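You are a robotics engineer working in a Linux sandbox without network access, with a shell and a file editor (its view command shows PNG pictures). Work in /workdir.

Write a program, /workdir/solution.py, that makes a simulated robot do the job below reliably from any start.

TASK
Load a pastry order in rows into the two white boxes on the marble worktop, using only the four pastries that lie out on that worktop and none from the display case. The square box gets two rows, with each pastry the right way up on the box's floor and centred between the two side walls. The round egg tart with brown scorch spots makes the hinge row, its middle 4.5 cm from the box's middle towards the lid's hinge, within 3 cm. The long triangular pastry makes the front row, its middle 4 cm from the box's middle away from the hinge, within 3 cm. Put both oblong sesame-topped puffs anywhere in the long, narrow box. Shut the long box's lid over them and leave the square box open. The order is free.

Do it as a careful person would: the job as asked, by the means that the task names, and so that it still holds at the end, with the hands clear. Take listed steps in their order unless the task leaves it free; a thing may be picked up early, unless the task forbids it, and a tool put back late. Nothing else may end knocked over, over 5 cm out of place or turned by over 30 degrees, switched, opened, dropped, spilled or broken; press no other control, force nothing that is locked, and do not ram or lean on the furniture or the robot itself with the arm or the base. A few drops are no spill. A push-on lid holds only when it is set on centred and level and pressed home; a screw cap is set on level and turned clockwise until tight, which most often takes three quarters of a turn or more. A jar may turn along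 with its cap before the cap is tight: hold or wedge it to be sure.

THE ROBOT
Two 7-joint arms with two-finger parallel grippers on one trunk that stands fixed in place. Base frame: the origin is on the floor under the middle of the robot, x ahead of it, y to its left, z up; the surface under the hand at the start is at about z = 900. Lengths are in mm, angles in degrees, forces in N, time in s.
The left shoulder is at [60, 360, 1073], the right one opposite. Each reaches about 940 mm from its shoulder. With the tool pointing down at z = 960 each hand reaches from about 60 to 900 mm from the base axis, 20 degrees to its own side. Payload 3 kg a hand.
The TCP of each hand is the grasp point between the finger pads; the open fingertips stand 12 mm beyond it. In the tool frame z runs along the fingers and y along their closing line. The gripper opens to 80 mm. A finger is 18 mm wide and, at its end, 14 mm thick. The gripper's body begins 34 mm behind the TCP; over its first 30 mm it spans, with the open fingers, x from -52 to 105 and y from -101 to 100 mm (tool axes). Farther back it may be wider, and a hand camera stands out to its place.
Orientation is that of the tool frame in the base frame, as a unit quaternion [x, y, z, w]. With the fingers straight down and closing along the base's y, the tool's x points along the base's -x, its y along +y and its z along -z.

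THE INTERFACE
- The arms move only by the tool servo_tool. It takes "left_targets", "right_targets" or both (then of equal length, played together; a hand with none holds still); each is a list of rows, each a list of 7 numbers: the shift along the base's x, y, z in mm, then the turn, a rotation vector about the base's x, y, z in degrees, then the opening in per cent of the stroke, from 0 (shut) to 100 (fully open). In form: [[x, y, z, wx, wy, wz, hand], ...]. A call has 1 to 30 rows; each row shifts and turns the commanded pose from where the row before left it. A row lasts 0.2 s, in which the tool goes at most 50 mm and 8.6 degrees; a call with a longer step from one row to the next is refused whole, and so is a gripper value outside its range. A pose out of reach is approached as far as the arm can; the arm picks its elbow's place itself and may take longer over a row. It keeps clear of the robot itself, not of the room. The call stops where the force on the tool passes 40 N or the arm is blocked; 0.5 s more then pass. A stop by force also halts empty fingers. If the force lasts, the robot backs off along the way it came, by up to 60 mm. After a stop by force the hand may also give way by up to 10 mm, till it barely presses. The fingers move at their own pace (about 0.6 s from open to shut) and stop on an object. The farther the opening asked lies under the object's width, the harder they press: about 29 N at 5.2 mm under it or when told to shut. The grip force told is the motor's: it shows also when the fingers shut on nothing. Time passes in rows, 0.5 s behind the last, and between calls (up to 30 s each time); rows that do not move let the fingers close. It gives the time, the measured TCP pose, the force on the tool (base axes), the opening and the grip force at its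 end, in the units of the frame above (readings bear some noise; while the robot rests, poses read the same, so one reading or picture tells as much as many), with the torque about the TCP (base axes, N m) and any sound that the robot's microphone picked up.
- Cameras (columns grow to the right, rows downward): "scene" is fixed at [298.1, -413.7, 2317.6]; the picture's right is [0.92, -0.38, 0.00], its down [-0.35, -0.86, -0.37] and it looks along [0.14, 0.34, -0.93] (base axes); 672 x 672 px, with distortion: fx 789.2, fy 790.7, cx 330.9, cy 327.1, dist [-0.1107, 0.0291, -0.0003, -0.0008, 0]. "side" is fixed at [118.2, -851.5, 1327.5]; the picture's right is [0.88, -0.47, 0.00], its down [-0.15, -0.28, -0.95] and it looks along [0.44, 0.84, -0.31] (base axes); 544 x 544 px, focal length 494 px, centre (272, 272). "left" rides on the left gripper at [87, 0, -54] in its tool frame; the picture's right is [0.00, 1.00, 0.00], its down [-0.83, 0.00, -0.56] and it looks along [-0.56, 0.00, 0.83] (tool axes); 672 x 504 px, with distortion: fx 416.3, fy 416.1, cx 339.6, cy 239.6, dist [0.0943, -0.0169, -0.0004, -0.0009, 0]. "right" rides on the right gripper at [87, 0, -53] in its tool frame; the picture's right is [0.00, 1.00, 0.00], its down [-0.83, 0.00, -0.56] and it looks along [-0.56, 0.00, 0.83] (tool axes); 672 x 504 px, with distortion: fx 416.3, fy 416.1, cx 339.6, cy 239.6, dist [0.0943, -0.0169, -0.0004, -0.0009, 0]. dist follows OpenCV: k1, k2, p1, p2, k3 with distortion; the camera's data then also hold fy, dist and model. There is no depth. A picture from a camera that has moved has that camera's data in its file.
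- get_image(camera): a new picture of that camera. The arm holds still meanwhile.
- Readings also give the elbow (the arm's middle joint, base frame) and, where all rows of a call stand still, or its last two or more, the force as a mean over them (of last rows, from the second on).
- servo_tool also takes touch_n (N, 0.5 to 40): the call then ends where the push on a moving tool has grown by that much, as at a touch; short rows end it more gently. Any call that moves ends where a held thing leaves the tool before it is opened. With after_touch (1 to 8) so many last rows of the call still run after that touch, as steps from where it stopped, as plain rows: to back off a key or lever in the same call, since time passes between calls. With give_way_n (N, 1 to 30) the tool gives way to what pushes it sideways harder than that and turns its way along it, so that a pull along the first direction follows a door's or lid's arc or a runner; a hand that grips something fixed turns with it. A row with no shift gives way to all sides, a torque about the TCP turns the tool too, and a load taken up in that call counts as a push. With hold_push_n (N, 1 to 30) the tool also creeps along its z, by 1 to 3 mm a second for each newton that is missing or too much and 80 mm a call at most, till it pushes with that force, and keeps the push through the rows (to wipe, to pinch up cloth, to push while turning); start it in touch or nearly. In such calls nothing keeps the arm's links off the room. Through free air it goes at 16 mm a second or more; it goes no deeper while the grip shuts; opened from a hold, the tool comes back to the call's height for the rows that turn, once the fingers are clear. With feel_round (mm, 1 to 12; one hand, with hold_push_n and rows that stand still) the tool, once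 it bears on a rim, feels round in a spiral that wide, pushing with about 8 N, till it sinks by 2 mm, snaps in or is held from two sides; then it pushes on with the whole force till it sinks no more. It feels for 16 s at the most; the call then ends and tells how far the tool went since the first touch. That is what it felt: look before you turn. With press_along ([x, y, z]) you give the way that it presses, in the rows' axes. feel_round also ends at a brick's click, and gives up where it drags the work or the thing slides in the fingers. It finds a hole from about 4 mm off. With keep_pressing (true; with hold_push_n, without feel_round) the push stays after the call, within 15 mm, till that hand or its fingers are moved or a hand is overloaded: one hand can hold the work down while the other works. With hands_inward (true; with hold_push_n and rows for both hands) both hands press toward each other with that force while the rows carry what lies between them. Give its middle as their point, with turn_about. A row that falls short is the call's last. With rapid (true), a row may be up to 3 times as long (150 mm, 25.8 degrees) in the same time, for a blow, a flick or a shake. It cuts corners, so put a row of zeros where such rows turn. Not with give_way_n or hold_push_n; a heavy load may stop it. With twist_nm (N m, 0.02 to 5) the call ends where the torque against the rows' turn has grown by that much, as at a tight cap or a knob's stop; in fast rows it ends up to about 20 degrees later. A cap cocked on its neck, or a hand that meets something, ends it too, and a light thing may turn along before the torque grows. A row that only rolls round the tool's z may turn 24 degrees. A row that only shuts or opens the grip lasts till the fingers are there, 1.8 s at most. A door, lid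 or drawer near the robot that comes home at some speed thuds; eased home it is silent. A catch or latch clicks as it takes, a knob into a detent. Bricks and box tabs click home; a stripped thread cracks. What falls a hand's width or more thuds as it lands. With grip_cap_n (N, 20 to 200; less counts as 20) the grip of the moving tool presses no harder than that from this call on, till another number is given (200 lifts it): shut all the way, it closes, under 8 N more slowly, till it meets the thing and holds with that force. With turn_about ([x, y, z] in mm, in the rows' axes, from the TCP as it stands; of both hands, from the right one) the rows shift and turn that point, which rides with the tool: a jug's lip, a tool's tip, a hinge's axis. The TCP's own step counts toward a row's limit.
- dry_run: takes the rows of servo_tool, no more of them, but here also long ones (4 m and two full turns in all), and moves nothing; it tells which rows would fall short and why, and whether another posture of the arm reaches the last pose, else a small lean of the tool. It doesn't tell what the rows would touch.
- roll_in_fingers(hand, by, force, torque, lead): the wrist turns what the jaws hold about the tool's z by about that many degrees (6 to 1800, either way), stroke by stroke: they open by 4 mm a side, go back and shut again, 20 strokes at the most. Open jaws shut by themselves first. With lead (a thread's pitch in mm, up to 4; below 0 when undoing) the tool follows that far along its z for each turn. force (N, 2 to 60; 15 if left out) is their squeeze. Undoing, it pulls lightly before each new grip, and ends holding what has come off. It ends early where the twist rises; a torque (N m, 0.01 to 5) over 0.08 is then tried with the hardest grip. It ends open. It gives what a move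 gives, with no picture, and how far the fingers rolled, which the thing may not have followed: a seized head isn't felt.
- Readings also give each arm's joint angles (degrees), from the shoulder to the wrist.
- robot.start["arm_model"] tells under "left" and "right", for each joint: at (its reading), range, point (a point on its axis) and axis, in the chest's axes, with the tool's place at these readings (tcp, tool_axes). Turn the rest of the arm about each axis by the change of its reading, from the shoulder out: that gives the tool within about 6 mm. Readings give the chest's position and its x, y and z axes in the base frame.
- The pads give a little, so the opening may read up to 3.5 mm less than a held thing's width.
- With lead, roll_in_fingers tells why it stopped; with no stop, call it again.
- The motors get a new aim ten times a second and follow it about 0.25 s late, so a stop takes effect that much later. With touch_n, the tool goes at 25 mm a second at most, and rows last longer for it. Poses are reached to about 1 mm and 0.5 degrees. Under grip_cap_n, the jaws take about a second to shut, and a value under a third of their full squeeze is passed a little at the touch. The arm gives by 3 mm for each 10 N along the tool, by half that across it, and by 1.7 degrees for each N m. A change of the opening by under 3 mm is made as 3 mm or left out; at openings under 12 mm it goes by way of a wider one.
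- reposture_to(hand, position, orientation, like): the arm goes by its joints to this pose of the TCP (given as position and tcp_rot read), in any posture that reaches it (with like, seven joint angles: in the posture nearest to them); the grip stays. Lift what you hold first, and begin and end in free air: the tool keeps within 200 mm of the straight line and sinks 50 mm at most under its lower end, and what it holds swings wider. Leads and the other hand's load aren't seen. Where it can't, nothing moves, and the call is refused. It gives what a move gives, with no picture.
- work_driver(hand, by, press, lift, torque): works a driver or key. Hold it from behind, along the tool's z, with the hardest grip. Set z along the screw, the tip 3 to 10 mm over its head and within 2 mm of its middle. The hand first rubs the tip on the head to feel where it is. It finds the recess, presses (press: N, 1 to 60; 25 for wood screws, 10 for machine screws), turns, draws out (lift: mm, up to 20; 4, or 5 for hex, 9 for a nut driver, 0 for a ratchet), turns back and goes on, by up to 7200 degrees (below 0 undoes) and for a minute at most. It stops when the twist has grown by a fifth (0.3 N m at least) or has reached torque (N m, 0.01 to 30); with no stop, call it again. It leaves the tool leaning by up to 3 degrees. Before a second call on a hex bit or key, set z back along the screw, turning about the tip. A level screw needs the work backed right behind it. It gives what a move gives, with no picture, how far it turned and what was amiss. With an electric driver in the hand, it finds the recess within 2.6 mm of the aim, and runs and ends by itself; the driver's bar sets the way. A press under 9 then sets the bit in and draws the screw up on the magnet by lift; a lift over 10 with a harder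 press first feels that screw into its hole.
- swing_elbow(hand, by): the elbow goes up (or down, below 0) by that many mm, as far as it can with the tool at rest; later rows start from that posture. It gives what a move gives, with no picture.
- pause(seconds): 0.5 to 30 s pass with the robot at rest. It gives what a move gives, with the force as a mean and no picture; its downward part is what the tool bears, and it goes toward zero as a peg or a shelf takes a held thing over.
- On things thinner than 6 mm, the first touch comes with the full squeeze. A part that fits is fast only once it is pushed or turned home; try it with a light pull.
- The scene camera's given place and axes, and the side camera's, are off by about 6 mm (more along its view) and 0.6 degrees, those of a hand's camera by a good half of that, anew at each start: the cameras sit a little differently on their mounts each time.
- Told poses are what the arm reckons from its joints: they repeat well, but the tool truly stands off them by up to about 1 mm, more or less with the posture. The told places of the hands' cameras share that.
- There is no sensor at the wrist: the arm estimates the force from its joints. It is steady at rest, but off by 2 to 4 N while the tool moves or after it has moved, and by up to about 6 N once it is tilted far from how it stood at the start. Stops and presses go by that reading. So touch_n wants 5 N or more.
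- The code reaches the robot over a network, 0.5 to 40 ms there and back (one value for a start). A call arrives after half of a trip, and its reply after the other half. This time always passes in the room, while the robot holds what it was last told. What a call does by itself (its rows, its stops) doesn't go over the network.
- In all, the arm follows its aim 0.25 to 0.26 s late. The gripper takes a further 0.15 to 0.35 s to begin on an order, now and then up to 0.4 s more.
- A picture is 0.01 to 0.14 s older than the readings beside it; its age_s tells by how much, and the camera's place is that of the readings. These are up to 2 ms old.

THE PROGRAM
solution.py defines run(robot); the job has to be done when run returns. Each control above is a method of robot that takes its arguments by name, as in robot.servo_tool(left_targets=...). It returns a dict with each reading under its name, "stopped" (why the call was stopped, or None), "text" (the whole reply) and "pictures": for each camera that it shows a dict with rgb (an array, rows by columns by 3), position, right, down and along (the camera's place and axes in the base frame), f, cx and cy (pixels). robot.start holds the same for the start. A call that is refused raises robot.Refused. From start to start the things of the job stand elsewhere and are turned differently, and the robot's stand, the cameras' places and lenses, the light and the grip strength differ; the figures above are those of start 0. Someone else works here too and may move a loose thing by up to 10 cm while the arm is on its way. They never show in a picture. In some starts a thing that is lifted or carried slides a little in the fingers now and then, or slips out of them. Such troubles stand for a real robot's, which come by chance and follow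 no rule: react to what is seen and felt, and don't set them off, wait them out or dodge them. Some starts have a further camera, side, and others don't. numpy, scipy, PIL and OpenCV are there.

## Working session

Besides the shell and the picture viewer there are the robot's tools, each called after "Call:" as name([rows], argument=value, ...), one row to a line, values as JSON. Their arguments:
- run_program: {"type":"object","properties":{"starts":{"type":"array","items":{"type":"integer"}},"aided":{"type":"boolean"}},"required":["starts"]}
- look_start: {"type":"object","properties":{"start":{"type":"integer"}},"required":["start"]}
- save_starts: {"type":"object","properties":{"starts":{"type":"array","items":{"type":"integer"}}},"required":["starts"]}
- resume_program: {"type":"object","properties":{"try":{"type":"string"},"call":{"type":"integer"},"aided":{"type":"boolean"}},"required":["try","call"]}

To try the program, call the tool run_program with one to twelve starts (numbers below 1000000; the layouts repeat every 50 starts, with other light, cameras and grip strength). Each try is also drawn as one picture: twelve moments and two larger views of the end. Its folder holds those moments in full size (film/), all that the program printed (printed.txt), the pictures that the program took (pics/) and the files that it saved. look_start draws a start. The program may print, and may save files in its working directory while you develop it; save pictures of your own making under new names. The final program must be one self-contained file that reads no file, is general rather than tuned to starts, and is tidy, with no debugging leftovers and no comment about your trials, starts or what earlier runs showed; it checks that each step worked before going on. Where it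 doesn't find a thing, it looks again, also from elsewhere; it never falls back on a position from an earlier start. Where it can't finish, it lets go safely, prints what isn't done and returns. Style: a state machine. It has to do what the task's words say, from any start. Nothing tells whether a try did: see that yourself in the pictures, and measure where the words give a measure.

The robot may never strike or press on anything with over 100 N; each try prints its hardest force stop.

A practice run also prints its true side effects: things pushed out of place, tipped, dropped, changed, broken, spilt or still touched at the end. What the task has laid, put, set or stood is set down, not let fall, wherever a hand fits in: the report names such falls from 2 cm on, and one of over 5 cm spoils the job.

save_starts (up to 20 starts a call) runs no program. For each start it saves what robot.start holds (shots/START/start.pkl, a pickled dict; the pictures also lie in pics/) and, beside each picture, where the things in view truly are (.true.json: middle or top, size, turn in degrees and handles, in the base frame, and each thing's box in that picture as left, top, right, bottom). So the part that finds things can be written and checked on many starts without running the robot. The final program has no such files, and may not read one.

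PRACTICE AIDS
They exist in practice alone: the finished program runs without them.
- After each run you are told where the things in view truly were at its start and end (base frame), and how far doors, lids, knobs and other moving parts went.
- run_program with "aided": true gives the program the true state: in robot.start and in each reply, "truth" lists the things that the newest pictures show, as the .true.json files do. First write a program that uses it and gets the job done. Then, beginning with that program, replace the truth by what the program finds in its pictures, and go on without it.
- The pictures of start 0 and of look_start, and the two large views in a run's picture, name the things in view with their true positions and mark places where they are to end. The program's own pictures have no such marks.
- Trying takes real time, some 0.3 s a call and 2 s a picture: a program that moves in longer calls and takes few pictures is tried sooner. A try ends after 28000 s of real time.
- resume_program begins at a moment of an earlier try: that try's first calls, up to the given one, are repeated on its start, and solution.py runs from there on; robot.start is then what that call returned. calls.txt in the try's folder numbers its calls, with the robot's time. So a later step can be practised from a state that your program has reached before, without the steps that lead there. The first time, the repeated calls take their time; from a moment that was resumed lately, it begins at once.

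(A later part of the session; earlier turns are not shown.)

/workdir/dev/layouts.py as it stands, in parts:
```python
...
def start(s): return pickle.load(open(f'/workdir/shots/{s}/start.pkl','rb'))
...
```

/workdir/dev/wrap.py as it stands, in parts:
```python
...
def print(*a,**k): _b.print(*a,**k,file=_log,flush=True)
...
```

Call:
run_program(starts=[103,107,113,114,117,120,122,123,128,129,130,132], aided=false)

```text
start 103: the program ran to its end; ended at 648 s after 492 calls; force stops 0; side effects: none; picture: runs/063_start103/film.png
truly, at the start (base frame, mm): portuguese egg tart middle [711.0, 570.0, 915.0], turned -173.0 degrees; four-tart box top [691.0, 407.0, 901.0], turned -90.0 degrees; curry puff middle [538.0, 551.0, 918.0], turned -89.0 degrees; sesame pork puff middle [469.0, 2.0, 919.0], turned 56.0 degrees; sesame pork puff middle [610.0, -232.0, 919.0], turned -5.0 degrees; long puff box lid middle [660.0, -61.0, 1008.0], turned to 98.0 degrees (shut 0.0, open 115.0); four-tart box middle [691.0, 407.0, 925.0], turned -90.0 degrees; long puff box middle [715.0, -79.0, 926.0], turned 72.0 degrees; four-tart box lid middle [822.0, 406.0, 1038.0], turned to 115.0 degrees (shut 0.0, open 115.0)
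truly, at the end (base frame, mm): portuguese egg tart middle [736.0, 405.0, 919.0], turned 101.0 degrees; four-tart box top [691.0, 407.0, 901.0], turned -90.0 degrees; curry puff middle [650.0, 408.0, 922.0], turned 90.0 degrees; sesame pork puff middle [728.0, -46.0, 923.0], turned 162.0 degrees; sesame pork puff middle [706.0, -114.0, 923.0], turned 161.0 degrees; long puff box lid middle [720.0, -81.0, 952.0], turned to -0.0 degrees (shut 0.0, open 115.0)
truly, parts that move: long puff box lid turns from 0 (shut) to 115 (open) degrees: 98 at the start, -0 to 98 on the way, -0 at the end; four-tart box lid turns from 0 (shut) to 115 (open) degrees: 115 at the start, 115 to 115 on the way, 115 at the end

start 107: the program ran to its end; ended at 583 s after 465 calls; force stops 0; side effects: none; picture: runs/063_start107/film.png
truly, at the start (base frame, mm): portuguese egg tart middle [676.0, 324.0, 915.0], turned 170.0 degrees; four-tart box top [665.0, 105.0, 901.0], turned -112.0 degrees; curry puff middle [483.0, 437.0, 918.0], turned -92.0 degrees; sesame pork puff middle [462.0, -9.0, 919.0], turned -158.0 degrees; long puff box top [672.0, -258.0, 901.0], turned -92.0 degrees; sesame pork puff middle [546.0, -386.0, 919.0], turned 85.0 degrees; long puff box lid middle [729.0, -260.0, 1008.0], turned to 98.0 degrees (shut 0.0, open 115.0); long puff box middle [672.0, -258.0, 926.0], turned -92.0 degrees; tongs middle [619.0, -482.0, 915.0], turned -2.0 degrees; four-tart box lid middle [786.0, 55.0, 1038.0], turned to 115.0 degrees (shut 0.0, open 115.0); four-tart box middle [665.0, 105.0, 925.0], turned -112.0 degrees
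truly, at the end (base frame, mm): portuguese egg tart middle [705.0, 89.0, 919.0], turned -146.0 degrees; four-tart box top [665.0, 105.0, 901.0], turned -112.0 degrees; curry puff middle [629.0, 115.0, 922.0], turned -107.0 degrees; sesame pork puff middle [673.0, -294.0, 923.0], turned 178.0 degrees; sesame pork puff middle [673.0, -222.0, 923.0], turned -3.0 degrees; long puff box lid middle [667.0, -258.0, 952.0], turned to -0.0 degrees (shut 0.0, open 115.0)
truly, parts that move: long puff box lid turns from 0 (shut) to 115 (open) degrees: 98 at the start, -0 to 98 on the way, -0 at the end; four-tart box lid turns from 0 (shut) to 115 (open) degrees: 115 at the start, 115 to 115 on the way, 115 at the end

start 113: the program ran to its end; ended at 747 s after 568 calls; force stops 0; side effects: none; picture: runs/063_start113/film.png
truly, at the start (base frame, mm): portuguese egg tart middle [598.0, 542.0, 915.0], turned 179.0 degrees; four-tart box top [594.0, 278.0, 901.0], turned -165.0 degrees; curry puff middle [417.0, 493.0, 918.0], turned -88.0 degrees; sesame pork puff middle [455.0, 71.0, 919.0], turned 97.0 degrees; long puff box top [699.0, -17.0, 901.0], turned -51.0 degrees; sesame pork puff middle [450.0, -50.0, 919.0], turned 107.0 degrees; long puff box lid middle [744.0, 19.0, 1008.0], turned to 98.0 degrees (shut 0.0, open 115.0); four-tart box lid middle [627.0, 151.0, 1038.0], turned to 115.0 degrees (shut 0.0, open 115.0); four-tart box middle [594.0, 278.0, 925.0], turned -165.0 degrees; tongs middle [614.0, -262.0, 915.0], turned 2.0 degrees; long puff box middle [699.0, -17.0, 926.0], turned -51.0 degrees
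truly, at the end (base frame, mm): portuguese egg tart middle [607.0, 234.0, 919.0], turned 161.0 degrees; four-tart box top [594.0, 278.0, 901.0], turned -165.0 degrees; curry puff middle [584.0, 317.0, 922.0], turned 15.0 degrees; sesame pork puff middle [721.0, -46.0, 923.0], turned 39.0 degrees; sesame pork puff middle [682.0, 9.0, 923.0], turned -144.0 degrees; long puff box lid middle [695.0, -20.0, 952.0], turned to -0.0 degrees (shut 0.0, open 115.0)
truly, parts that move: long puff box lid turns from 0 (shut) to 115 (open) degrees: 98 at the start, -0 to 98 on the way, -0 at the end; four-tart box lid turns from 0 (shut) to 115 (open) degrees: 115 at the start, 115 to 115 on the way, 115 at the end

start 114: the program ran to its end; ended at 749 s after 570 calls; force stops 0; side effects: none; picture: runs/063_start114/film.png
truly, at the start (base frame, mm): portuguese egg tart middle [763.0, 402.0, 915.0], turned 177.0 degrees; four-tart box top [698.0, 138.0, 901.0], turned -6.0 degrees; curry puff middle [546.0, 481.0, 918.0], turned -93.0 degrees; sesame pork puff middle [491.0, -207.0, 919.0], turned 180.0 degrees; sesame pork puff middle [548.0, -333.0, 919.0], turned -72.0 degrees; long puff box lid middle [685.0, -157.0, 1008.0], turned to 98.0 degrees (shut 0.0, open 115.0); four-tart box lid middle [712.0, 268.0, 1038.0], turned to 115.0 degrees (shut 0.0, open 115.0); four-tart box middle [698.0, 138.0, 925.0], turned -6.0 degrees; tongs middle [618.0, -454.0, 915.0], turned -3.0 degrees; long puff box middle [724.0, -200.0, 926.0], turned 43.0 degrees
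truly, at the end (base frame, mm): portuguese egg tart middle [703.0, 183.0, 919.0], turned -10.0 degrees; four-tart box top [698.0, 138.0, 901.0], turned -6.0 degrees; curry puff middle [699.0, 103.0, 922.0], turned -2.0 degrees; sesame pork puff middle [697.0, -225.0, 923.0], turned -47.0 degrees; sesame pork puff middle [752.0, -172.0, 923.0], turned -50.0 degrees; long puff box lid middle [728.0, -204.0, 952.0], turned to -0.0 degrees (shut 0.0, open 115.0)
truly, parts that move: long puff box lid turns from 0 (shut) to 115 (open) degrees: 98 at the start, -0 to 98 on the way, -0 at the end; four-tart box lid turns from 0 (shut) to 115 (open) degrees: 115 at the start, 115 to 115 on the way, 115 at the end

start 117: the program ran to its end; ended at 601 s after 464 calls; force stops 0; side effects: none; picture: runs/063_start117/film.png
truly, at the start (base frame, mm): portuguese egg tart middle [535.0, 397.0, 915.0], turned -133.0 degrees; four-tart box top [649.0, 194.0, 901.0], turned 91.0 degrees; curry puff middle [355.0, 534.0, 918.0], turned -83.0 degrees; sesame pork puff middle [506.0, -107.0, 919.0], turned -114.0 degrees; long puff box top [742.0, -157.0, 901.0], turned -83.0 degrees; sesame pork puff middle [452.0, -394.0, 919.0], turned -64.0 degrees; long puff box lid middle [799.0, -150.0, 1008.0], turned to 98.0 degrees (shut 0.0, open 115.0); four-tart box lid middle [519.0, 191.0, 1038.0], turned to 115.0 degrees (shut 0.0, open 115.0); four-tart box middle [649.0, 194.0, 925.0], turned 91.0 degrees; long puff box middle [742.0, -157.0, 926.0], turned -83.0 degrees; tongs middle [724.0, -386.0, 915.0], turned 7.0 degrees
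truly, at the end (base frame, mm): portuguese egg tart middle [605.0, 190.0, 919.0], turned 147.0 degrees; four-tart box top [649.0, 194.0, 901.0], turned 91.0 degrees; curry puff middle [687.0, 192.0, 922.0], turned -89.0 degrees; sesame pork puff middle [749.0, -194.0, 923.0], turned -173.0 degrees; sesame pork puff middle [740.0, -121.0, 923.0], turned -175.0 degrees; long puff box lid middle [737.0, -158.0, 952.0], turned to -0.0 degrees (shut 0.0, open 115.0)
truly, parts that move: long puff box lid turns from 0 (shut) to 115 (open) degrees: 98 at the start, -0 to 98 on the way, -0 at the end; four-tart box lid turns from 0 (shut) to 115 (open) degrees: 115 at the start, 115 to 115 on the way, 115 at the end

start 120: the program ran to its end; ended at 678 s after 511 calls; force stops 0; side effects: none; picture: runs/063_start120/film.png
truly, at the start (base frame, mm): portuguese egg tart middle [579.0, 453.0, 915.0], turned 98.0 degrees; four-tart box top [573.0, 179.0, 901.0], turned 91.0 degrees; curry puff middle [420.0, 431.0, 918.0], turned -95.0 degrees; sesame pork puff middle [422.0, -26.0, 919.0], turned -153.0 degrees; long puff box top [621.0, -87.0, 901.0], turned -45.0 degrees; sesame pork puff middle [376.0, -229.0, 919.0], turned -2.0 degrees; long puff box lid middle [662.0, -47.0, 1008.0], turned to 98.0 degrees (shut 0.0, open 115.0); four-tart box lid middle [442.0, 177.0, 1038.0], turned to 115.0 degrees (shut 0.0, open 115.0); four-tart box middle [573.0, 179.0, 925.0], turned 91.0 degrees; long puff box middle [621.0, -87.0, 926.0], turned -45.0 degrees; tongs middle [525.0, -363.0, 915.0], turned -5.0 degrees; tea bag sachet middle [708.0, 659.0, 910.0], turned -95.0 degrees; tea bag sachet middle [783.0, 652.0, 910.0], turned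 -93.0 degrees
truly, at the end (base frame, mm): portuguese egg tart middle [528.0, 177.0, 919.0], turned -43.0 degrees; four-tart box top [573.0, 179.0, 901.0], turned 91.0 degrees; curry puff middle [609.0, 178.0, 922.0], turned -89.0 degrees; sesame pork puff middle [598.0, -61.0, 923.0], turned -134.0 degrees; sesame pork puff middle [649.0, -113.0, 923.0], turned -138.0 degrees; long puff box lid middle [618.0, -91.0, 952.0], turned to -0.0 degrees (shut 0.0, open 115.0)
truly, parts that move: long puff box lid turns from 0 (shut) to 115 (open) degrees: 98 at the start, -0 to 98 on the way, -0 at the end; four-tart box lid turns from 0 (shut) to 115 (open) degrees: 115 at the start, 115 to 115 on the way, 115 at the end

start 122: the program ran to its end; ended at 646 s after 498 calls; force stops 0; side effects: none; picture: runs/063_start122/film.png
truly, at the start (base frame, mm): portuguese egg tart middle [617.0, 451.0, 915.0], turned 24.0 degrees; four-tart box top [560.0, 87.0, 901.0], turned 13.0 degrees; curry puff middle [416.0, 488.0, 918.0], turned -86.0 degrees; sesame pork puff middle [508.0, -115.0, 919.0], turned 29.0 degrees; long puff box top [620.0, -287.0, 901.0], turned -86.0 degrees; sesame pork puff middle [471.0, -216.0, 919.0], turned 12.0 degrees; long puff box lid middle [677.0, -283.0, 1008.0], turned to 98.0 degrees (shut 0.0, open 115.0); four-tart box lid middle [530.0, 215.0, 1038.0], turned to 115.0 degrees (shut 0.0, open 115.0); four-tart box middle [560.0, 87.0, 925.0], turned 13.0 degrees; long puff box middle [620.0, -287.0, 926.0], turned -86.0 degrees; tongs middle [592.0, -515.0, 915.0], turned 4.0 degrees
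truly, at the end (base frame, mm): portuguese egg tart middle [553.0, 129.0, 919.0], turned -54.0 degrees; four-tart box top [560.0, 87.0, 901.0], turned 13.0 degrees; curry puff middle [571.0, 49.0, 922.0], turned -166.0 degrees; sesame pork puff middle [616.0, -250.0, 923.0], turned 5.0 degrees; sesame pork puff middle [620.0, -324.0, 923.0], turned 4.0 degrees; long puff box lid middle [614.0, -288.0, 952.0], turned to -0.0 degrees (shut 0.0, open 115.0)
truly, parts that move: long puff box lid turns from 0 (shut) to 115 (open) degrees: 98 at the start, -0 to 98 on the way, -0 at the end; four-tart box lid turns from 0 (shut) to 115 (open) degrees: 115 at the start, 115 to 115 on the way, 115 at the end

start 123: the program ran to its end; ended at 669 s after 510 calls; force stops 0; side effects: none; picture: runs/063_start123/film.png
truly, at the start (base frame, mm): portuguese egg tart middle [444.0, 165.0, 915.0], turned 177.0 degrees; four-tart box top [590.0, -2.0, 901.0], turned -64.0 degrees; curry puff middle [470.0, 332.0, 918.0], turned -88.0 degrees; sesame pork puff middle [419.0, -229.0, 919.0], turned 94.0 degrees; long puff box top [631.0, -218.0, 901.0], turned 22.0 degrees; sesame pork puff middle [448.0, -384.0, 919.0], turned 140.0 degrees; long puff box lid middle [610.0, -165.0, 1008.0], turned to 98.0 degrees (shut 0.0, open 115.0); four-tart box lid middle [707.0, 56.0, 1038.0], turned to 115.0 degrees (shut 0.0, open 115.0); long puff box middle [631.0, -218.0, 926.0], turned 22.0 degrees; four-tart box middle [590.0, -2.0, 925.0], turned -64.0 degrees; tea bag sachet middle [681.0, 442.0, 910.0], turned -88.0 degrees; tongs middle [613.0, -515.0, 915.0], turned 2.0 degrees; tea bag sachet middle [756.0, 445.0, 910.0], turned -87.0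 degrees; tea bag sachet middle [678.0, 522.0, 910.0], turned -89.0 degrees; wooden tea box middle [716.0, 524.0, 930.0], turned -88.0 degrees
truly, at the end (base frame, mm): portuguese egg tart middle [633.0, 19.0, 919.0], turned 127.0 degrees; four-tart box top [590.0, -2.0, 901.0], turned -64.0 degrees; curry puff middle [559.0, -22.0, 922.0], turned -61.0 degrees; sesame pork puff middle [597.0, -229.0, 923.0], turned -66.0 degrees; long puff box top [631.0, -217.0, 901.0], turned 21.0 degrees; sesame pork puff middle [664.0, -202.0, 923.0], turned -70.0 degrees; long puff box lid middle [633.0, -222.0, 952.0], turned to -0.0 degrees (shut 0.0, open 115.0)
truly, parts that move: long puff box lid turns from 0 (shut) to 115 (open) degrees: 98 at the start, -0 to 98 on the way, -0 at the end; four-tart box lid turns from 0 (shut) to 115 (open) degrees: 115 at the start, 115 to 115 on the way, 115 at the end

start 128: the program ran to its end; ended at 663 s after 519 calls; force stops 0; side effects: none; picture: runs/063_start128/film.png
truly, at the start (base frame, mm): portuguese egg tart middle [698.0, 382.0, 915.0], turned 18.0 degrees; four-tart box top [574.0, 13.0, 901.0], turned 57.0 degrees; curry puff middle [522.0, 267.0, 918.0], turned -97.0 degrees; sesame pork puff middle [364.0, -147.0, 919.0], turned -6.0 degrees; long puff box top [609.0, -244.0, 901.0], turned -25.0 degrees; sesame pork puff middle [426.0, -281.0, 919.0], turned 173.0 degrees; long puff box lid middle [633.0, -192.0, 1008.0], turned to 98.0 degrees (shut 0.0, open 115.0); four-tart box lid middle [465.0, 84.0, 1038.0], turned to 115.0 degrees (shut 0.0, open 115.0); long puff box middle [609.0, -244.0, 926.0], turned -25.0 degrees; four-tart box middle [574.0, 13.0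, 925.0], turned 57.0 degrees; tongs middle [500.0, -464.0, 915.0], turned -7.0 degrees
truly, at the end (base frame, mm): portuguese egg tart middle [535.0, 35.0, 919.0], turned -142.0 degrees; four-tart box top [574.0, 13.0, 901.0], turned 57.0 degrees; curry puff middle [609.0, -8.0, 922.0], turned -123.0 degrees; sesame pork puff middle [574.0, -230.0, 923.0], turned 66.0 degrees; sesame pork puff middle [641.0, -258.0, 923.0], turned 63.0 degrees; long puff box lid middle [607.0, -249.0, 952.0], turned to -0.0 degrees (shut 0.0, open 115.0)
truly, parts that move: long puff box lid turns from 0 (shut) to 115 (open) degrees: 98 at the start, -0 to 98 on the way, -0 at the end; four-tart box lid turns from 0 (shut) to 115 (open) degrees: 115 at the start, 115 to 115 on the way, 115 at the end

start 129: the program ran to its end; ended at 702 s after 544 calls; force stops 1, the hardest at 40 N; side effects: none; picture: runs/063_start129/film.png
truly, at the start (base frame, mm): portuguese egg tart middle [481.0, 488.0, 915.0], turned 172.0 degrees; four-tart box top [601.0, 221.0, 901.0], turned -72.0 degrees; curry puff middle [433.0, 238.0, 918.0], turned -88.0 degrees; sesame pork puff middle [545.0, 49.0, 919.0], turned 29.0 degrees; sesame pork puff middle [503.0, -225.0, 919.0], turned -27.0 degrees; long puff box lid middle [612.0, -169.0, 1008.0], turned to 98.0 degrees (shut 0.0, open 115.0); four-tart box lid middle [725.0, 261.0, 1038.0], turned to 115.0 degrees (shut 0.0, open 115.0); four-tart box middle [601.0, 221.0, 925.0], turned -72.0 degrees; long puff box middle [661.0, -199.0, 926.0], turned 58.0 degrees; tongs middle [620.0, -390.0, 915.0], turned 2.0 degrees
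truly, at the end (base frame, mm): portuguese egg tart middle [643.0, 233.0, 919.0], turned -151.0 degrees; four-tart box top [601.0, 221.0, 901.0], turned -72.0 degrees; curry puff middle [566.0, 207.0, 922.0], turned -69.0 degrees; sesame pork puff middle [643.0, -232.0, 923.0], turned 147.0 degrees; sesame pork puff middle [683.0, -168.0, 923.0], turned 147.0 degrees; long puff box lid middle [666.0, -203.0, 952.0], turned to -0.0 degrees (shut 0.0, open 115.0)
truly, parts that move: long puff box lid turns from 0 (shut) to 115 (open) degrees: 98 at the start, -0 to 98 on the way, -0 at the end; four-tart box lid turns from 0 (shut) to 115 (open) degrees: 115 at the start, 115 to 115 on the way, 115 at the end

start 130: the program ran to its end; ended at 627 s after 496 calls; force stops 0; side effects: none; picture: runs/063_start130/film.png
truly, at the start (base frame, mm): portuguese egg tart middle [646.0, 396.0, 915.0], turned -68.0 degrees; four-tart box top [632.0, 160.0, 901.0], turned -18.0 degrees; curry puff middle [535.0, 430.0, 918.0], turned -90.0 degrees; sesame pork puff middle [510.0, -83.0, 919.0], turned 69.0 degrees; long puff box top [697.0, -202.0, 901.0], turned 4.0 degrees; sesame pork puff middle [467.0, -263.0, 919.0], turned 1.0 degrees; long puff box lid middle [693.0, -145.0, 1008.0], turned to 98.0 degrees (shut 0.0, open 115.0); four-tart box lid middle [671.0, 285.0, 1038.0], turned to 115.0 degrees (shut 0.0, open 115.0); four-tart box middle [632.0, 160.0, 925.0], turned -18.0 degrees; long puff box middle [697.0, -202.0, 926.0], turned 4.0 degrees; tongs middle [611.0, -383.0, 915.0], turned 0.0 degrees
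truly, at the end (base frame, mm): portuguese egg tart middle [646.0, 203.0, 919.0], turned 128.0 degrees; four-tart box top [632.0, 160.0, 901.0], turned -18.0 degrees; curry puff middle [626.0, 122.0, 922.0], turned -13.0 degrees; sesame pork puff middle [735.0, -201.0, 923.0], turned 91.0 degrees; long puff box top [697.0, -202.0, 901.0], turned 4.0 degrees; sesame pork puff middle [660.0, -207.0, 923.0], turned 93.0 degrees; long puff box lid middle [698.0, -208.0, 952.0], turned to -0.0 degrees (shut 0.0, open 115.0)
truly, parts that move: long puff box lid turns from 0 (shut) to 115 (open) degrees: 98 at the start, -0 to 98 on the way, -0 at the end; four-tart box lid turns from 0 (shut) to 115 (open) degrees: 115 at the start, 115 to 115 on the way, 115 at the end

start 132: the program ran to its end; ended at 843 s after 633 calls; force stops 3, the hardest at 40 N; side effects: none; picture: runs/063_start132/film.png
truly, at the start (base frame, mm): portuguese egg tart middle [655.0, 447.0, 915.0], turned -80.0 degrees; four-tart box top [600.0, 263.0, 901.0], turned -10.0 degrees; curry puff middle [495.0, 469.0, 918.0], turned -91.0 degrees; sesame pork puff middle [420.0, 151.0, 919.0], turned -36.0 degrees; long puff box top [625.0, -36.0, 901.0], turned 110.0 degrees; sesame pork puff middle [491.0, -156.0, 919.0], turned 111.0 degrees; long puff box lid middle [571.0, -56.0, 1008.0], turned to 98.0 degrees (shut 0.0, open 115.0); four-tart box lid middle [622.0, 392.0, 1038.0], turned to 115.0 degrees (shut 0.0, open 115.0); long puff box middle [625.0, -36.0, 926.0], turned 110.0 degrees; four-tart box middle [600.0, 263.0, 925.0], turned -10.0 degrees; tongs middle [566.0, -305.0, 915.0], turned -1.0 degrees; tea bag sachet middle [679.0, 647.0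, 910.0], turned -91.0 degrees
truly, at the end (base frame, mm): portuguese egg tart middle [608.0, 307.0, 919.0], turned -45.0 degrees; four-tart box top [600.0, 263.0, 901.0], turned -10.0 degrees; curry puff middle [592.0, 223.0, 922.0], turned 171.0 degrees; sesame pork puff middle [640.0, -73.0, 923.0], turned -159.0 degrees; sesame pork puff middle [613.0, 1.0, 923.0], turned -165.0 degrees; long puff box lid middle [630.0, -34.0, 952.0], turned to -0.0 degrees (shut 0.0, open 115.0)
truly, parts that move: long puff box lid turns from 0 (shut) to 115 (open) degrees: 98 at the start, -0 to 98 on the way, -0 at the end; four-tart box lid turns from 0 (shut) to 115 (open) degrees: 115 at the start, 115 to 115 on the way, 115 at the end
```

```bash
cd /workdir; head -c 1500 runs/063_start132/calls.txt; echo; grep -n -i "stop" runs/063_start132/calls.txt | cut -c1-300 | head -20; echo; grep -n -i "stop" runs/063_start129/calls.txt | cut -c1-300 | head
```

```text
1 2.0 s reposture_to
2 3.1 s pause
3 6.1 s reposture_to
4 7.3 s pause
5 10.2 s reposture_to
6 11.3 s pause
7 11.4 s get_image
8 13.1 s reposture_to
9 14.3 s pause
10 14.3 s get_image
11 16.0 s reposture_to
12 17.2 s pause
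13 17.2 s get_image
14 18.9 s reposture_to
15 20.0 s pause
16 20.0 s get_image
17 21.6 s reposture_to
18 22.8 s pause
19 22.8 s get_image
20 24.6 s reposture_to
21 25.7 s pause
22 28.8 s reposture_to
23 30.0 s pause
24 30.0 s get_image
25 32.4 s reposture_to
26 33.5 s pause
27 33.5 s get_image
28 35.1 s reposture_to
29 36.2 s pause
30 36.3 s get_image
31 38.1 s reposture_to
32 39.2 s pause
33 39.3 s get_image
34 40.9 s reposture_to
35 42.0 s pause
36 42.0 s get_image
37 44.6 s reposture_to
38 45.7 s pause
39 53.6 s reposture_to
40 54.7 s pause
41 54.8 s get_image
42 56.1 s reposture_to
43 57.3 s pause
44 57.3 s get_image
45 58.8 s reposture_to
46 59.9 s pause
47 59.9 s get_image
48 64.9 s reposture_to
49 66.1 s pause
50 74.2 s reposture_to
51 75.4 s pause
52 75.4 s get_image
53 77.6 s reposture_to
54 78.8 s pause
55 78.8 s get_image
56 84.5 s reposture_to
57 85.7 s pause
58 109.2 s reposture_to
59 110.6 s reposture_to
60 112.5 s reposture_to
61 113.7 s pause
62 113.7 s get_image
63 115.4 s reposture_to
64 117.0 s reposture_to
65 119.3 s reposture_to
66 121.0 s reposture_to
67 122.1 s pause
68 122.2 s get_image
69 123.8 s reposture_to
70 125.0 s reposture_to
71 126.7 s reposture_to
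72 128.3 s reposture_to
73 129.9 s reposture_to
74 132.6 s reposture_to
75 133
```

```bash
cd /workdir && grep -l "STOP.*force" runs/0[3456]*/out.txt | while read f; do echo "== $f"; grep -B3 -A2 "STOP.*force" $f | cut -c1-170 | head -14; done | head -120
```

```text
== runs/031_start2/out.txt
  pinch 2.04 gap 42.8
    ~423 l [481, 28, 1005, -94, -13, 0] n 1 top 1005 off 0.4 0.2 2s gap 42.8 sq 1.7
  pinch 1.84 gap 42.8
    STOP stopped in row 17 (left hand): the force on the tool changed by as much as was asked; the 
    >428 l [481, 28, 923, -94, -13, 0] off 32.6 0.3 el 2 F [ 1.8 -1.9 -0.7] gap 42.5 sq 1.9
RELEASE call 428 t=544
--
  box #512 long box 0.44 [704.5  50.8 120.3] lid 98 changed [-0.3  0.3  0.2] err [-0.5  0.8  0.3] z 901 tilt 0 [112.9]
    ~519 l [350, 650, 1360, 45, 13, 0] n 6 top 1360 off 1.9 0.2 12s gap 79.9 sq 0.0
    ~526 r [630, 7, 1093, 30, 0, 0] n 6 top 1316 off 0.7 0.3 10s gap 79.9 sq 0.0
    STOP stopped in row 7 (right hand): the force on the tool changed by as much as was asked; the 
    >529 r [630, 7, 1048, 30, 0, 0] off 13.1 0.5 el 2 F [ 0.2 -2.4  0.9] gap 34.3 sq 0.0
    >530 r [630, 8, 1111, 30, 0, 0] off 0.7 0.0 el 1 F [ 0.1 -1.3 -0.1] gap 34.3 sq 0.1
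--
== runs/031_start25/out.txt
    >190 l [580, -139, 952, -17, -25, 0] off 0.7 0.3 el 3 F [ 2.6 -2.8  1.8] gap 33.8 sq 0.0
SLIDE call 190 t=299
    >191 l [580, -139, 922, -17, -25, 0] off 0.4 0.3 el 5 F [-0.4 -0.3  2. ] gap 33.8 sq 0.0
    STOP stopped in row 3 (left hand): the force on the tool changed by as much as was asked; the c
    >192 l [527, -133, 922, -19, -25, 0] off 43.2 1.5 el 6 F [-0.1  0.6  1. ] gap 33.8 sq 0.0
RELEASE call 192 t=302
== runs/036_start12/out.txt
    >24 l [598, 365, 1004, 5, 0, 0] off 1.5 0.1 el 0 F [-0.8 -1.1 -0.7] gap 12.0 sq 0.1
    ~27 l [761, 519, 984, 0, 0, 0] n 2 top 994 off 0.4 0.3 4s gap 12.0 sq 0.0
    >30 l [761, 519, 944, 0, 0, 0] off 0.6 0.6 el 0 F [-0.3 -1.8  0.7] gap 16.0 sq 0.1
    STOP stopped in row 5 (left hand): the force on the tool changed by as much as was asked; the c
    >31 l [761, 519, 914, 0, 0, 0] off 11.9 0.4 el 0 F [-0.1 -0.9  0.3] gap 16.0 sq 0.1
    STOP stopped in row 3 (left hand): the force on the tool changed by as much as was asked; the c
    >32 l [755, 519, 914, 0, 0, 0] off 13.2 0.1 el 1 F [-1.2 -2.   2.4] gap 16.0 sq 0.1
X 6 0 stopped in row 3 (left hand):  [711. 519. 149. 915.   0.] [-1.2 -2.   2.4]
== runs/042_start26/out.txt
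    >88 l [456, 370, 946, 85, 0, 0] off 0.6 0.1 el 6 F [ 2.2  0.1 -0.1] gap 77.6 sq 0.0
X (-3, 14, 64.8, 0, 0) True pinch 2.4 gap 65.6 rel [ -4.3  -3.5 913.5] dyaw 0.0 tilt [0. 0. 0.]
    >92 l [458, 373, 944, 85, -13, 0] off 0.6 0.3 el 4 F [ 1.6  0.  -0.6] gap 77.6 sq 0.0
    STOP stopped in row 5 (left hand): the force on the tool changed by as much as was asked; the c
    >93 l [458, 373, 914, 85, -13, 0] off 0.5 0.3 el 2 F [ 2.4 -1.2  2. ] gap 77.6 sq 0.1
    >96 l [458, 373, 941, 85, -13, 0] off 0.7 0.1 el 4 F [ 2.3  0.3 -1.2] gap 74.8 sq 0.1
== runs/046_start4/out.txt
    >425 l [466, 308, 974, -33, -33, 0] off 0.8 0.2 el 13 F [1.1 1.6 1.8] gap 16.1 sq 0.0
SLIDE call 425 t=584
    >426 l [466, 308, 955, -33, -33, 0] off 0.5 0.2 el 18 F [1.  1.1 1.4] gap 16.1 sq 0.0
    STOP stopped (left hand): the force on the tool passed its limit at 40 N (the readings are from
    >448 l [440, 435, 943, -33, -33, 0] off 2.0 0.2 el 47 F [1.8 1.  0. ] gap 16.1 sq 0.1
    >449 l [440, 435, 943, -33, -33, 0] off 2.1 0.2 el 47 F [1.7 1.  0. ] gap 16.1 sq 0.1
== runs/047_start4/out.txt
    STOP stopped (left hand): the force on the tool passed its limit at 40 N (the readings are from
    >1 l [463, 324, 946, -34, -33, 0] off 0.8 0.1 el 22 F [2.1 2.8 3.7] gap 15.8 sq 0.1
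X [462.9 324.4 945.2] [ 24.3 -16.6 -13.6 163.1  73.9   8.9 -94.7] [2.1 2.8 3.7] None
== runs/048_start31/out.txt
  sight #287 tri True 0.71 [445.  524.5 266.8] err [ 0.  -0.5  0.8] z 918 tilt 0 
    >288 l [445, 531, 944, -90, 16, 0] off 0.6 0.6 el 4 F [-0.5  1.6 -1.1] gap 79.4 sq 0.1
GRIP call 288 t=391
    STOP stopped in row 5 (left hand): the force on the tool changed by as much as was asked; the c
    >289 l [445, 531, 914, -90, 16, 0] off 0.5 0.5 el 2 F [-1.6  1.5  2.1] gap 79.4 sq 0.0
    >292 l [445, 530, 941, -90, 16, 0] off 0.9 0.3 el 4 F [ 0.5 -0.7 -0.2] gap 75.9 sq 0.0
== runs/048_start37/out.txt
  sight #336 tri True 0.97 [532.4 284.8 267.5] err [ 0.4 -0.2  0.5] z 918 tilt 0 
    >337 l [533, 291, 944, -89, -18, 0] off 0.6 0.2 el 1 F [-1.4 -1.8  0.1] gap 80.0 sq 0.1
GRIP call 337 t=466
    STOP stopped in row 5 (left hand): the force on the tool changed by as much as was asked; the c
    >338 l [533, 291, 914, -89, -18, 0] off 1.2 0.2 el 1 F [-1.5 -1.1  0.9] gap 80.0 sq 0.0
    >341 l [532, 291, 942, -89, -18, 0] off 0.6 0.1 el 0 F [-1.9 -0.1 -2.6] gap 75.0 sq 0.0
== runs/049_start2/out.txt
    ~585 l [481, 176, 989, -37, -13, 0] n 1 top 989 off 0.5 0.2 2s gap 42.8 sq 1.7
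    >586 l [488, 170, 936, -37, -13, 0] off 2.7 0.3 el 1 F [ 1.1 -0.5  4.5] gap 42.8 sq 2.8
    >587 l [488, 170, 936, -37, -13, 0] off 0.9 0.5 el 2 F [1.4 0.7 2.9] gap 42.8 sq 2.4
    STOP stopped in row 4 (left hand): the force on the tool changed by as much as was asked; the c
    >588 l [488, 170, 923, -37, -13, 0] off 2.4 0.6 el 1 F [0.8 0.6 0.4] gap 42.8 sq 2.7
RELEASE call 588 t=846
== runs/050_start60/out.txt
  sight #343 tri True 0.69 [426.3 634.9 277.7] err [-0.7 -0.1 -0.3] z 918 tilt 0 
    >344 l [425, 641, 944, 101, 16, 0] off 0.6 0.3 el 0 F [1.4 1.3 0.3] gap 79.6 sq 0.1
GRIP call 344 t=499
    STOP stopped in row 5 (left hand): the force on the tool changed by as much as was asked; the c
    >345 l [425, 641, 914, 101, 16, 0] off 1.2 0.2 el 2 F [-1.  -0.2  1.6] gap 79.6 sq 0.1
    >348 l [425, 641, 942, 101, 16, 0] off 0.6 0.0 el 0 F [-3.3  0.7 -1.8] gap 76.0 sq 0.0
== runs/050_start65/out.txt
  sight #343 tri True 0.70 [436.2 372.9 267.7] err [-0.8  0.9 -0.3] z 918 tilt 0 
    >344 l [436, 379, 946, -89, 8, -5] off 0.7 0.3 el 2 F [-1.1  0.6 -0.8] gap 77.4 sq 0.2
GRIP call 344 t=468
    STOP stopped in row 5 (left hand): the force on the tool changed by as much as was asked; the c
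    >345 l [436, 379, 916, -89, 8, -5] off 1.9 0.2 el 1 F [-1.3  0.2  0.1] gap 77.4 sq 0.1
    >348 l [437, 379, 945, -89, 8, -5] off 0.7 0.2 el 3 F [-1.7  0.3 -1.8] gap 75.0 sq 0.0
== runs/051_start56/out.txt
    >338 l [593, 404, 956, -81, 0, 0] off 0.5 0.3 el 4 F [ 0.1  0.5 -0.2] gap 66.0 sq 2.0
  track #339 True 0.61 z 953 tilt 0 err [-2.6 -0.3 -5.2] z 952 tilt 11
    >340 l [594, 404, 956, -81, 0, 0] off 0.9 0.2 el 4 F [-0.1  0.2 -0.4] gap 66.0 sq 2.3
    STOP stopped in row 5 (left hand): the force on the tool changed by as much as was asked; the c
    >341 l [594, 404, 927, -81, 0, 0] off 3.0 0.3 el 6 F [-1.5 -0.1 -0.1] gap 66.0 sq 3.0
RELEASE call 341 t=447
== runs/051_start85/out.txt
  sight #296 tri True 0.88 [507.  471.5 270.2] err [-0.  -0.5  0.2] z 918 tilt 0 
    >297 l [507, 478, 946, -86, 0, 5] off 0.8 0.3 el 1 F [ 0.1 -0.2  0.2] gap 79.9 sq 0.0
GRIP call 297 t=428
    STOP stopped in row 5 (left hand): the force on the tool changed by as much as was asked; the c
    >298 l [507, 478, 916, -86, 0, 5] off 1.1 0.3 el 1 F [0.1 0.9 0.5] gap 79.9 sq 0.0
    >301 l [507, 478, 944, -87, 0, 5] off 0.2 0.0 el 0 F [ 0.3 -1.6 -1.7] gap 74.9 sq 0.1
== runs/051_start86/out.txt
    >382 l [401, 170, 974, -12, 0, 0] off 0.9 0.3 el 1 F [-1.5  0.   2.2] gap 16.5 sq 0.1
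SLIDE call 382 t=540
    >383 l [401, 170, 955, -12, 0, 0] off 0.4 0.3 el 1 F [-1.1 -0.6  1.9] gap 16.5 sq 0.1
    STOP stopped (left hand): the force on the tool passed its limit at 40 N (the readings are from
    >409 l [388, 213, 940, -12, 0, 0] off 3.8 0.6 el 5 F [-0.8 -2.1  5.5] gap 16.5 sq 0.5
    >410 l [389, 212, 943, -13, 0, 0] off 0.2 0.2 el 5 F [-0.8 -1.4  4. ] gap 16.5 sq 0.3
== runs/055_start82/out.txt
    >440 l [656, 447, 970, -122, -33, 0] off 0.5 0.1 el 3 F [-0.7 -0.7  0.9] gap 23.8 sq 0.0
SLIDE call 440 t=576
    >441 l [656, 447, 951, -122, -33, 0] off 0.6 0.2 el 2 F [ 1.6 -0.5  1.1] gap 23.8 sq 0.1
    STOP stopped in row 1 (left hand): the force on the tool passed its limit at 40 N (the readings
    STOP stopped (left hand): the force on the tool passed its limit at 40 N (the readings are from
    >468 l [493, 498, 938, -122, -33, 0] off 3.7 0.1 el 2 F [ 3.8 -1.8  7.2] gap 23.8 sq 1.0
    >469 l [494, 499, 941, -122, -33, 0] off 0.1 0.0 el 3 F [ 3.7 -2.   6.7] gap 23.8 sq 0.1
== runs/056_start2/out.txt
    >162 l [579, 28, 974, 27, 0, 0] off 0.1 0.1 el 1 F [ 1.2 -0.4  0.1] gap 19.7 sq 0.1
SLIDE call 162 t=876
    >163 l [579, 28, 955, 27, 0, 0] off 0.6 0.1 el 1 F [-0.8  0.   0.7] gap 19.7 sq 0.1
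    STOP stopped (left hand): the force on the tool passed its limit at 40 N (the readings are from
    >181 l [511, 15, 946, 26, 0, 0] off 3.0 0.5 el 1 F [ 1.5 -1.   0.8] gap 19.7 sq 0.0
    >182 l [511, 16, 949, 26, 0, 0] off 0.2 0.0 el 2 F [ 1.5 -0.9  0.7] gap 19.7 sq 0.0
```

```bash
cd /workdir && python3 - <<'P'
import itertools
for d in('063_start132','063_start129'):
    L=[l.split() for l in open(f'runs/{d}/calls.txt')]
    print(d,' '.join(f"{k[:2]}{len(g)}@{g[0][0]}" for k,g in((k,list(g)) for k,g in itertools.groupby(L,key=lambda l:l[3])) if k=='servo_tool' and len(g)>5))
P
grep -n "" runs/055_start82/calls.txt | sed -n 438,472p | cut -d: -f2 | tr '\n' ';'; echo;  cat runs/047_start4/out.txt | cut -c1-250 | head -30; tail -25 runs/047_start4/solution.py
```

```text
063_start132 se12@127 se12@216 se13@295 se11@348 se6@408 se14@439 se12@500 se12@559
063_start129 se11@124 se11@202 se13@279 se17@328 se14@389 se6@454 se12@481
438 575.6 s servo_tool;439 575.6 s get_image;440 576.4 s servo_tool;441 577.7 s servo_tool;442 578.4 s servo_tool;443 579.1 s servo_tool;444 579.8 s servo_tool;445 580.5 s servo_tool;446 581.2 s servo_tool;447 581.9 s servo_tool;448 582.6 s servo_tool;449 583.3 s servo_tool;450 584.0 s servo_tool;451 584.7 s servo_tool;452 585.6 s servo_tool;453 586.3 s servo_tool;454 587.4 s pause;455 588.1 s servo_tool;456 588.8 s servo_tool;457 589.7 s servo_tool;458 590.8 s pause;459 591.5 s servo_tool;460 592.2 s servo_tool;461 593.1 s servo_tool;462 593.8 s servo_tool;463 594.6 s pause;464 595.3 s servo_tool;465 596.0 s servo_tool;466 596.8 s servo_tool;467 597.9 s pause;468 605.1 s servo_tool;469 605.8 s servo_tool;470 606.7 s servo_tool;471 607.8 s servo_tool;472 609.0 s reposture_to;
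    STOP stopped (left hand): the force on the tool passed its limit at 40 N (the readings are from
    >1 l [463, 324, 946, -34, -33, 0] off 0.8 0.1 el 22 F [2.1 2.8 3.7] gap 15.8 sq 0.1
X [462.9 324.4 945.2] [ 24.3 -16.6 -13.6 163.1  73.9   8.9 -94.7] [2.1 2.8 3.7] None
    >2 l [460, 340, 946, -34, -33, 0] off 0.5 0.1 el 26 F [1.7 0.2 4.2] gap 16.1 sq 0.0
X [459.4 340.2 945.6] [ 22.2 -17.9 -14.7 164.   71.   10.3 -94.7] [1.7 0.2 4.2] None
    >3 l [456, 356, 946, -34, -33, 0] off 1.0 0.1 el 30 F [1.3 1.1 1.1] gap 16.1 sq 0.0
X [456.  356.1 945.1] [ 20.2 -18.8 -16.1 164.8  68.7  11.5 -95.4] [1.3 1.1 1.1] None
    >4 l [453, 372, 946, -34, -33, 0] off 1.5 0.1 el 33 F [0.6 0.9 0.4] gap 16.1 sq 0.2
X [452.7 371.7 944.6] [ 18.2 -19.6 -17.3 165.3  66.3  12.8 -95.9] [0.6 0.9 0.4] None
    >5 l [450, 388, 946, -34, -33, 0] off 1.1 0.1 el 36 F [2.2 1.3 0.4] gap 16.1 sq 0.0
X [449.4 388.4 945.4] [ 15.7 -20.4 -18.6 165.8  63.2  14.3 -96.2] [2.2 1.3 0.4] None
    >6 l [447, 403, 946, -34, -33, 0] off 1.1 0.1 el 40 F [1.1 0.  0.5] gap 16.1 sq 0.0
X [446.5 404.1 945.2] [ 13.5 -20.9 -19.9 165.9  60.7  15.8 -96.8] [1.1 0.  0.5] None
    >7 l [443, 419, 946, -34, -33, 0] off 1.2 0.1 el 44 F [1.4 0.3 0.5] gap 16.1 sq 0.1
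X [442.7 419.6 945. ] [ 11.4 -21.2 -21.3 166.   58.4  17.3 -97.7] [1.4 0.3 0.5] None
    >8 l [440, 435, 946, -34, -33, 0] off 1.4 0.1 el 47 F [ 1.4 -0.1  0.5] gap 16.1 sq 0.1
X [439.1 435.1 944.9] [  9.4 -21.4 -22.6 165.9  56.2  18.7 -98.5] [ 1.4 -0.1  0.5] None
END calls 9 t 611.3 cpu 0.736134755 MB 115
    if hasattr(Job,_s.name.lower()): _state(_s.name.lower())
class _Count:
    def __init__(s,r): s._r=r;s.start=r.start;s.Refused=r.Refused;_D['n']=0
    def __getattr__(s,n):
        def f(**k):
            _D['n']+=1
            try: return getattr(s._r,n)(**k)
            except s.Refused: _D['n']-=REFUSED_UNCOUNTED;raise
        return f
REFUSED_UNCOUNTED=0
_run=run
def run(robot):
    try: _run(_Count(robot))
    except Exception: print(_tb.format_exc());_b.print('EXCEPTION')
    finally:
        print('END calls',_D['n'],'t',_D['t'],'cpu',_t.process_time(),'MB',__import__('resource').getrusage(0).ru_maxrss//1000);_pk.dump(_D['views'],open('views.pkl','wb'))
QUICK=USE_TRUTH=False
EXTRA_LOOKS=()

def _run(robot):
    arm=Arm(robot,'left');arm.asked=16;a=arm.aim;g=np.r_[440,435,a[2:]]
    for p in np.linspace(a,g,9)[1:]:
        s=arm.follow(p,GENTLE,14);print('X',arm.tcp,np.array(arm.reply['left_joint angles']),np.array(arm.reply['left_ft_force']),s)
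    robot.get_image(camera='scene')
```

```bash
cd /workdir && sed -n 343,385p runs/063_start132/calls.txt | tr '\n' ';'; echo; sed -n 325,362p runs/063_start129/calls.txt | tr '\n' ';'
```

```text
343 480.6 s servo_tool;344 482.2 s pause;345 483.5 s servo_tool;346 484.5 s servo_tool;347 486.0 s pause;348 486.8 s servo_tool;349 487.5 s servo_tool;350 488.3 s servo_tool;351 489.0 s servo_tool;352 490.5 s servo_tool;353 491.3 s servo_tool;354 492.0 s servo_tool;355 492.8 s servo_tool;356 493.5 s servo_tool;357 494.3 s servo_tool;358 495.5 s servo_tool;359 496.6 s pause;360 497.6 s pause;361 498.6 s pause;362 499.7 s pause;363 500.7 s pause;364 500.8 s get_image;365 503.6 s servo_tool;366 503.6 s get_image;367 505.9 s servo_tool;368 505.9 s get_image;369 507.6 s reposture_to;370 508.7 s pause;371 508.8 s get_image;372 510.6 s reposture_to;373 511.7 s pause;374 511.7 s get_image;375 514.3 s reposture_to;376 515.6 s reposture_to;377 516.7 s pause;378 516.7 s get_image;379 518.5 s reposture_to;380 519.9 s reposture_to;381 521.0 s pause;382 521.1 s get_image;383 522.6 s servo_tool;384 525.4 s servo_tool;385 525.4 s get_image;
325 467.4 s get_image;326 468.8 s servo_tool;327 468.8 s get_image;328 469.7 s servo_tool;329 470.9 s servo_tool;330 471.6 s servo_tool;331 472.4 s servo_tool;332 473.1 s servo_tool;333 473.8 s servo_tool;334 474.5 s servo_tool;335 475.2 s servo_tool;336 475.9 s servo_tool;337 476.6 s servo_tool;338 477.3 s servo_tool;339 478.0 s servo_tool;340 478.7 s servo_tool;341 479.4 s servo_tool;342 480.1 s servo_tool;343 480.8 s servo_tool;344 481.5 s servo_tool;345 482.6 s pause;346 483.3 s servo_tool;347 484.1 s servo_tool;348 484.8 s servo_tool;349 485.5 s servo_tool;350 486.6 s pause;351 487.3 s servo_tool;352 488.5 s pause;353 491.8 s servo_tool;354 492.7 s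 servo_tool;355 493.8 s servo_tool;356 494.9 s reposture_to;357 496.0 s pause;358 497.5 s servo_tool;359 499.0 s pause;360 499.0 s get_image;361 502.0 s reposture_to;362 503.1 s reposture_to;
```

```bash
cd /workdir && sed -n 436,475p runs/063_start132/calls.txt | tr '\n' ';'; cat > solution.py <<'E'
import numpy as np
def run(robot):
    print(robot.start['text'][:900])
    hand='left' if robot.start['left_position'][2]<1000 else 'right'
    g=robot.start[hand+'_finger_gap']/80*100
    for i in range(22):
        r=robot.servo_tool(**{hand+'_targets':[[0,0,-0.7,0,0,0,30.0]]})
        print(i,r[hand+'_position'],r[hand+'_ft_force'],r[hand+'_finger_gap'],r[hand+'_grasp_force'],r['stopped'])
        if i>10 and i%2:
            r=robot.pause(seconds=0.6)
            print('  p',r[hand+'_position'],r[hand+'_ft_force'],r[hand+'_finger_gap'],r[hand+'_grasp_force'],r['stopped'])
            t=robot.get_image(camera=hand).get('truth');print('    ',[(x['centre'],x.get('tilt')) for x in t if 'tart' in x['name'] and 'egg' in x['name']])
E
```

```text
436 616.3 s get_image;437 617.6 s servo_tool;438 617.6 s get_image;439 618.5 s servo_tool;440 619.8 s servo_tool;441 620.5 s servo_tool;442 621.3 s servo_tool;443 622.0 s servo_tool;444 622.8 s servo_tool;445 623.5 s servo_tool;446 624.3 s servo_tool;447 625.0 s servo_tool;448 625.8 s servo_tool;449 626.5 s servo_tool;450 627.3 s servo_tool;451 628.0 s servo_tool;452 628.8 s servo_tool;453 629.9 s pause;454 630.7 s servo_tool;455 631.8 s pause;456 632.4 s servo_tool;457 633.1 s servo_tool;458 633.9 s servo_tool;459 635.0 s pause;460 635.7 s servo_tool;461 636.5 s servo_tool;462 637.2 s servo_tool;463 638.4 s pause;464 639.1 s servo_tool;465 639.9 s servo_tool;466 641.0 s pause;467 641.7 s servo_tool;468 642.6 s servo_tool;469 643.8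 s servo_tool;470 644.8 s reposture_to;471 645.8 s reposture_to;472 646.9 s pause;473 648.5 s servo_tool;474 650.0 s pause;475 650.0 s get_image;
```

Call:
resume_program(try="063_start132", call=440, aided=true)

```text
start 132: the program ran to its end; ended at 644 s after 34 calls; force stops 1, the hardest at 40 N; side effects: portuguese tart is still touched; picture: runs/064_start132/film.png
truly, at the start (base frame, mm): portuguese egg tart middle [655.0, 447.0, 915.0], turned -80.0 degrees; four-tart box top [600.0, 263.0, 901.0], turned -10.0 degrees; curry puff middle [495.0, 469.0, 918.0], turned -91.0 degrees; sesame pork puff middle [420.0, 151.0, 919.0], turned -36.0 degrees; long puff box top [625.0, -36.0, 901.0], turned 110.0 degrees; sesame pork puff middle [491.0, -156.0, 919.0], turned 111.0 degrees; long puff box lid middle [571.0, -56.0, 1008.0], turned to 98.0 degrees (shut 0.0, open 115.0); four-tart box lid middle [622.0, 392.0, 1038.0], turned to 115.0 degrees (shut 0.0, open 115.0); long puff box middle [625.0, -36.0, 926.0], turned 110.0 degrees; four-tart box middle [600.0, 263.0, 925.0], turned -10.0 degrees; tongs middle [566.0, -305.0, 915.0], turned -1.0 degrees; tea bag sachet middle [679.0, 647.0, 910.0], turned -91.0 degrees
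truly, at the end (base frame, mm): portuguese egg tart middle [657.0, 446.0, 913.0], turned -81.0 degrees; four-tart box top [600.0, 263.0, 901.0], turned -10.0 degrees; curry puff middle [592.0, 223.0, 922.0], turned 171.0 degrees; sesame pork puff middle [640.0, -73.0, 923.0], turned -159.0 degrees; sesame pork puff middle [613.0, 1.0, 923.0], turned -165.0 degrees; long puff box lid middle [630.0, -34.0, 952.0], turned to -0.0 degrees (shut 0.0, open 115.0); four-tart box lid middle [622.0, 392.0, 1038.0], turned to 115.0 degrees (shut 0.0, open 115.0); four-tart box middle [600.0, 263.0, 925.0], turned -10.0 degrees; tea bag sachet middle [679.0, 647.0, 910.0], turned -91.0 degrees; wooden tea box middle [717.0, 726.0, 930.0], turned -91.0 degrees; deep steel pan middle [600.0, 308.0, 713.0], turned -91.0 degrees
truly, parts that move: long puff box lid turns from 0 (shut) to 115 (open) degrees: 98 at the start, -0 to 98 on the way, -0 at the end; four-tart box lid turns from 0 (shut) to 115 (open) degrees: 115 at the start, 115 to 115 on the way, 115 at the end
r_gap: 23.6
left_grasp_force: 0.0
left_joint angles: [-16.5, 31.2, 1.3, 91.5, 21.7, 83.2, -144.0]
left_elbow: [285.0, 424.1, 1301.0]
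right_position: [350.4, -649.2, 1359.9]
right_tcp_rot: [0.38, 0.918, 0.043, -0.105]
right_ft_force: [-1.8, -0.5, 0.5]
right_ft_torque: [-0.13, -0.39, -0.14]
right_finger_gap: 80.0
right_grasp_force: 0.1
right_joint angles: [-42.5, -10.6, -1.9, 85.1, -0.4, 118.6, 0.4]
right_elbow: [75.1, -377.0, 1399.0]
left joints allow a turn about the tool's z of: [70.0, -280.0]
chest position: [0.1, 0.0, 1073.2]
chest axes: [[1.0, 0.0, 0.0], [0.0, 1.0, 0.0], [0.0, 0.0, 1.0]]
0 [656.6, 446.8, 949.8] [0.5, 0.7, 2.6] 23.6 0.1 None
1 [656.6, 446.8, 949.8] [0.4, 0.8, 2.7] 23.6 0.1 None
2 [656.4, 447.0, 949.1] [0.6, 0.8, 2.8] 23.6 0.0 None
3 [656.4, 447.1, 948.1] [0.5, 0.6, 3.1] 23.6 0.0 None
4 [656.5, 447.1, 948.1] [0.6, 0.6, 3.1] 23.6 0.0 None
5 [656.5, 447.1, 946.9] [1.0, 0.7, 2.9] 23.6 0.1 None
6 [656.5, 446.8, 946.1] [0.8, 0.4, 2.9] 23.6 0.0 None
7 [656.7, 446.9, 945.8] [0.7, 0.2, 3.4] 23.6 0.1 None
8 [656.4, 447.2, 945.2] [0.6, 0.6, 3.5] 23.6 0.0 None
9 [656.4, 447.0, 944.7] [0.8, 0.5, 3.6] 23.6 0.1 None
10 [656.4, 447.2, 944.4] [0.8, 0.8, 3.7] 23.6 0.1 None
11 [656.5, 447.5, 944.0] [0.5, 0.8, 5.9] 23.6 0.0 None
  p [656.6, 446.9, 943.8] [2.4, 1.5, 4.4] 23.6 0.0 None
     [([655.0, 446.0, 914.0], 0)]
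12 [656.8, 447.2, 943.5] [1.8, 0.7, 4.0] 23.6 0.1 None
13 [656.4, 447.3, 943.4] [1.1, 0.9, 5.5] 23.6 0.1 None
  p [657.2, 446.8, 942.9] [1.6, 3.8, 12.1] 23.6 0.3 None
     [([656.0, 446.0, 914.0], 0)]
14 [657.2, 447.6, 942.7] [0.8, 0.5, 4.8] 23.6 0.2 stopped in row 1 (left hand): the force on the tool passed its limit at 40 N (the readings are from after the stop); the commanded pose is now the measured one
15 [657.4, 447.9, 943.3] [0.2, 1.2, 4.5] 23.6 0.1 None
  p [657.4, 448.0, 943.3] [2.3, 3.0, 10.1] 23.6 0.0 None
     [([656.0, 447.0, 914.0], 0)]
16 [657.5, 448.2, 942.8] [0.5, 1.2, 6.4] 23.6 0.1 None
17 [657.0, 448.2, 942.9] [2.3, 0.9, 6.4] 23.6 0.0 None
  p [658.0, 448.0, 942.0] [2.7, 4.0, 11.2] 23.6 0.0 None
     [([656.0, 447.0, 913.0], 0)]
18 [657.2, 447.5, 941.9] [0.9, 4.0, 15.4] 23.6 0.1 None
19 [657.4, 448.0, 941.8] [2.5, 1.4, 3.2] 23.6 0.0 None
  p [657.2, 447.7, 940.5] [2.7, 2.6, 5.4] 23.6 0.0 None
     [([656.0, 446.0, 913.0], 0)]
20 [657.2, 447.8, 940.3] [2.8, 2.8, 8.8] 23.6 0.1 None
21 [657.4, 447.8, 939.8] [1.6, 3.2, 12.0] 23.6 0.1 None
  p [657.6, 448.0, 940.2] [0.6, 3.5, 10.0] 23.6 0.0 None
     [([657.0, 446.0, 913.0], 0)]
```

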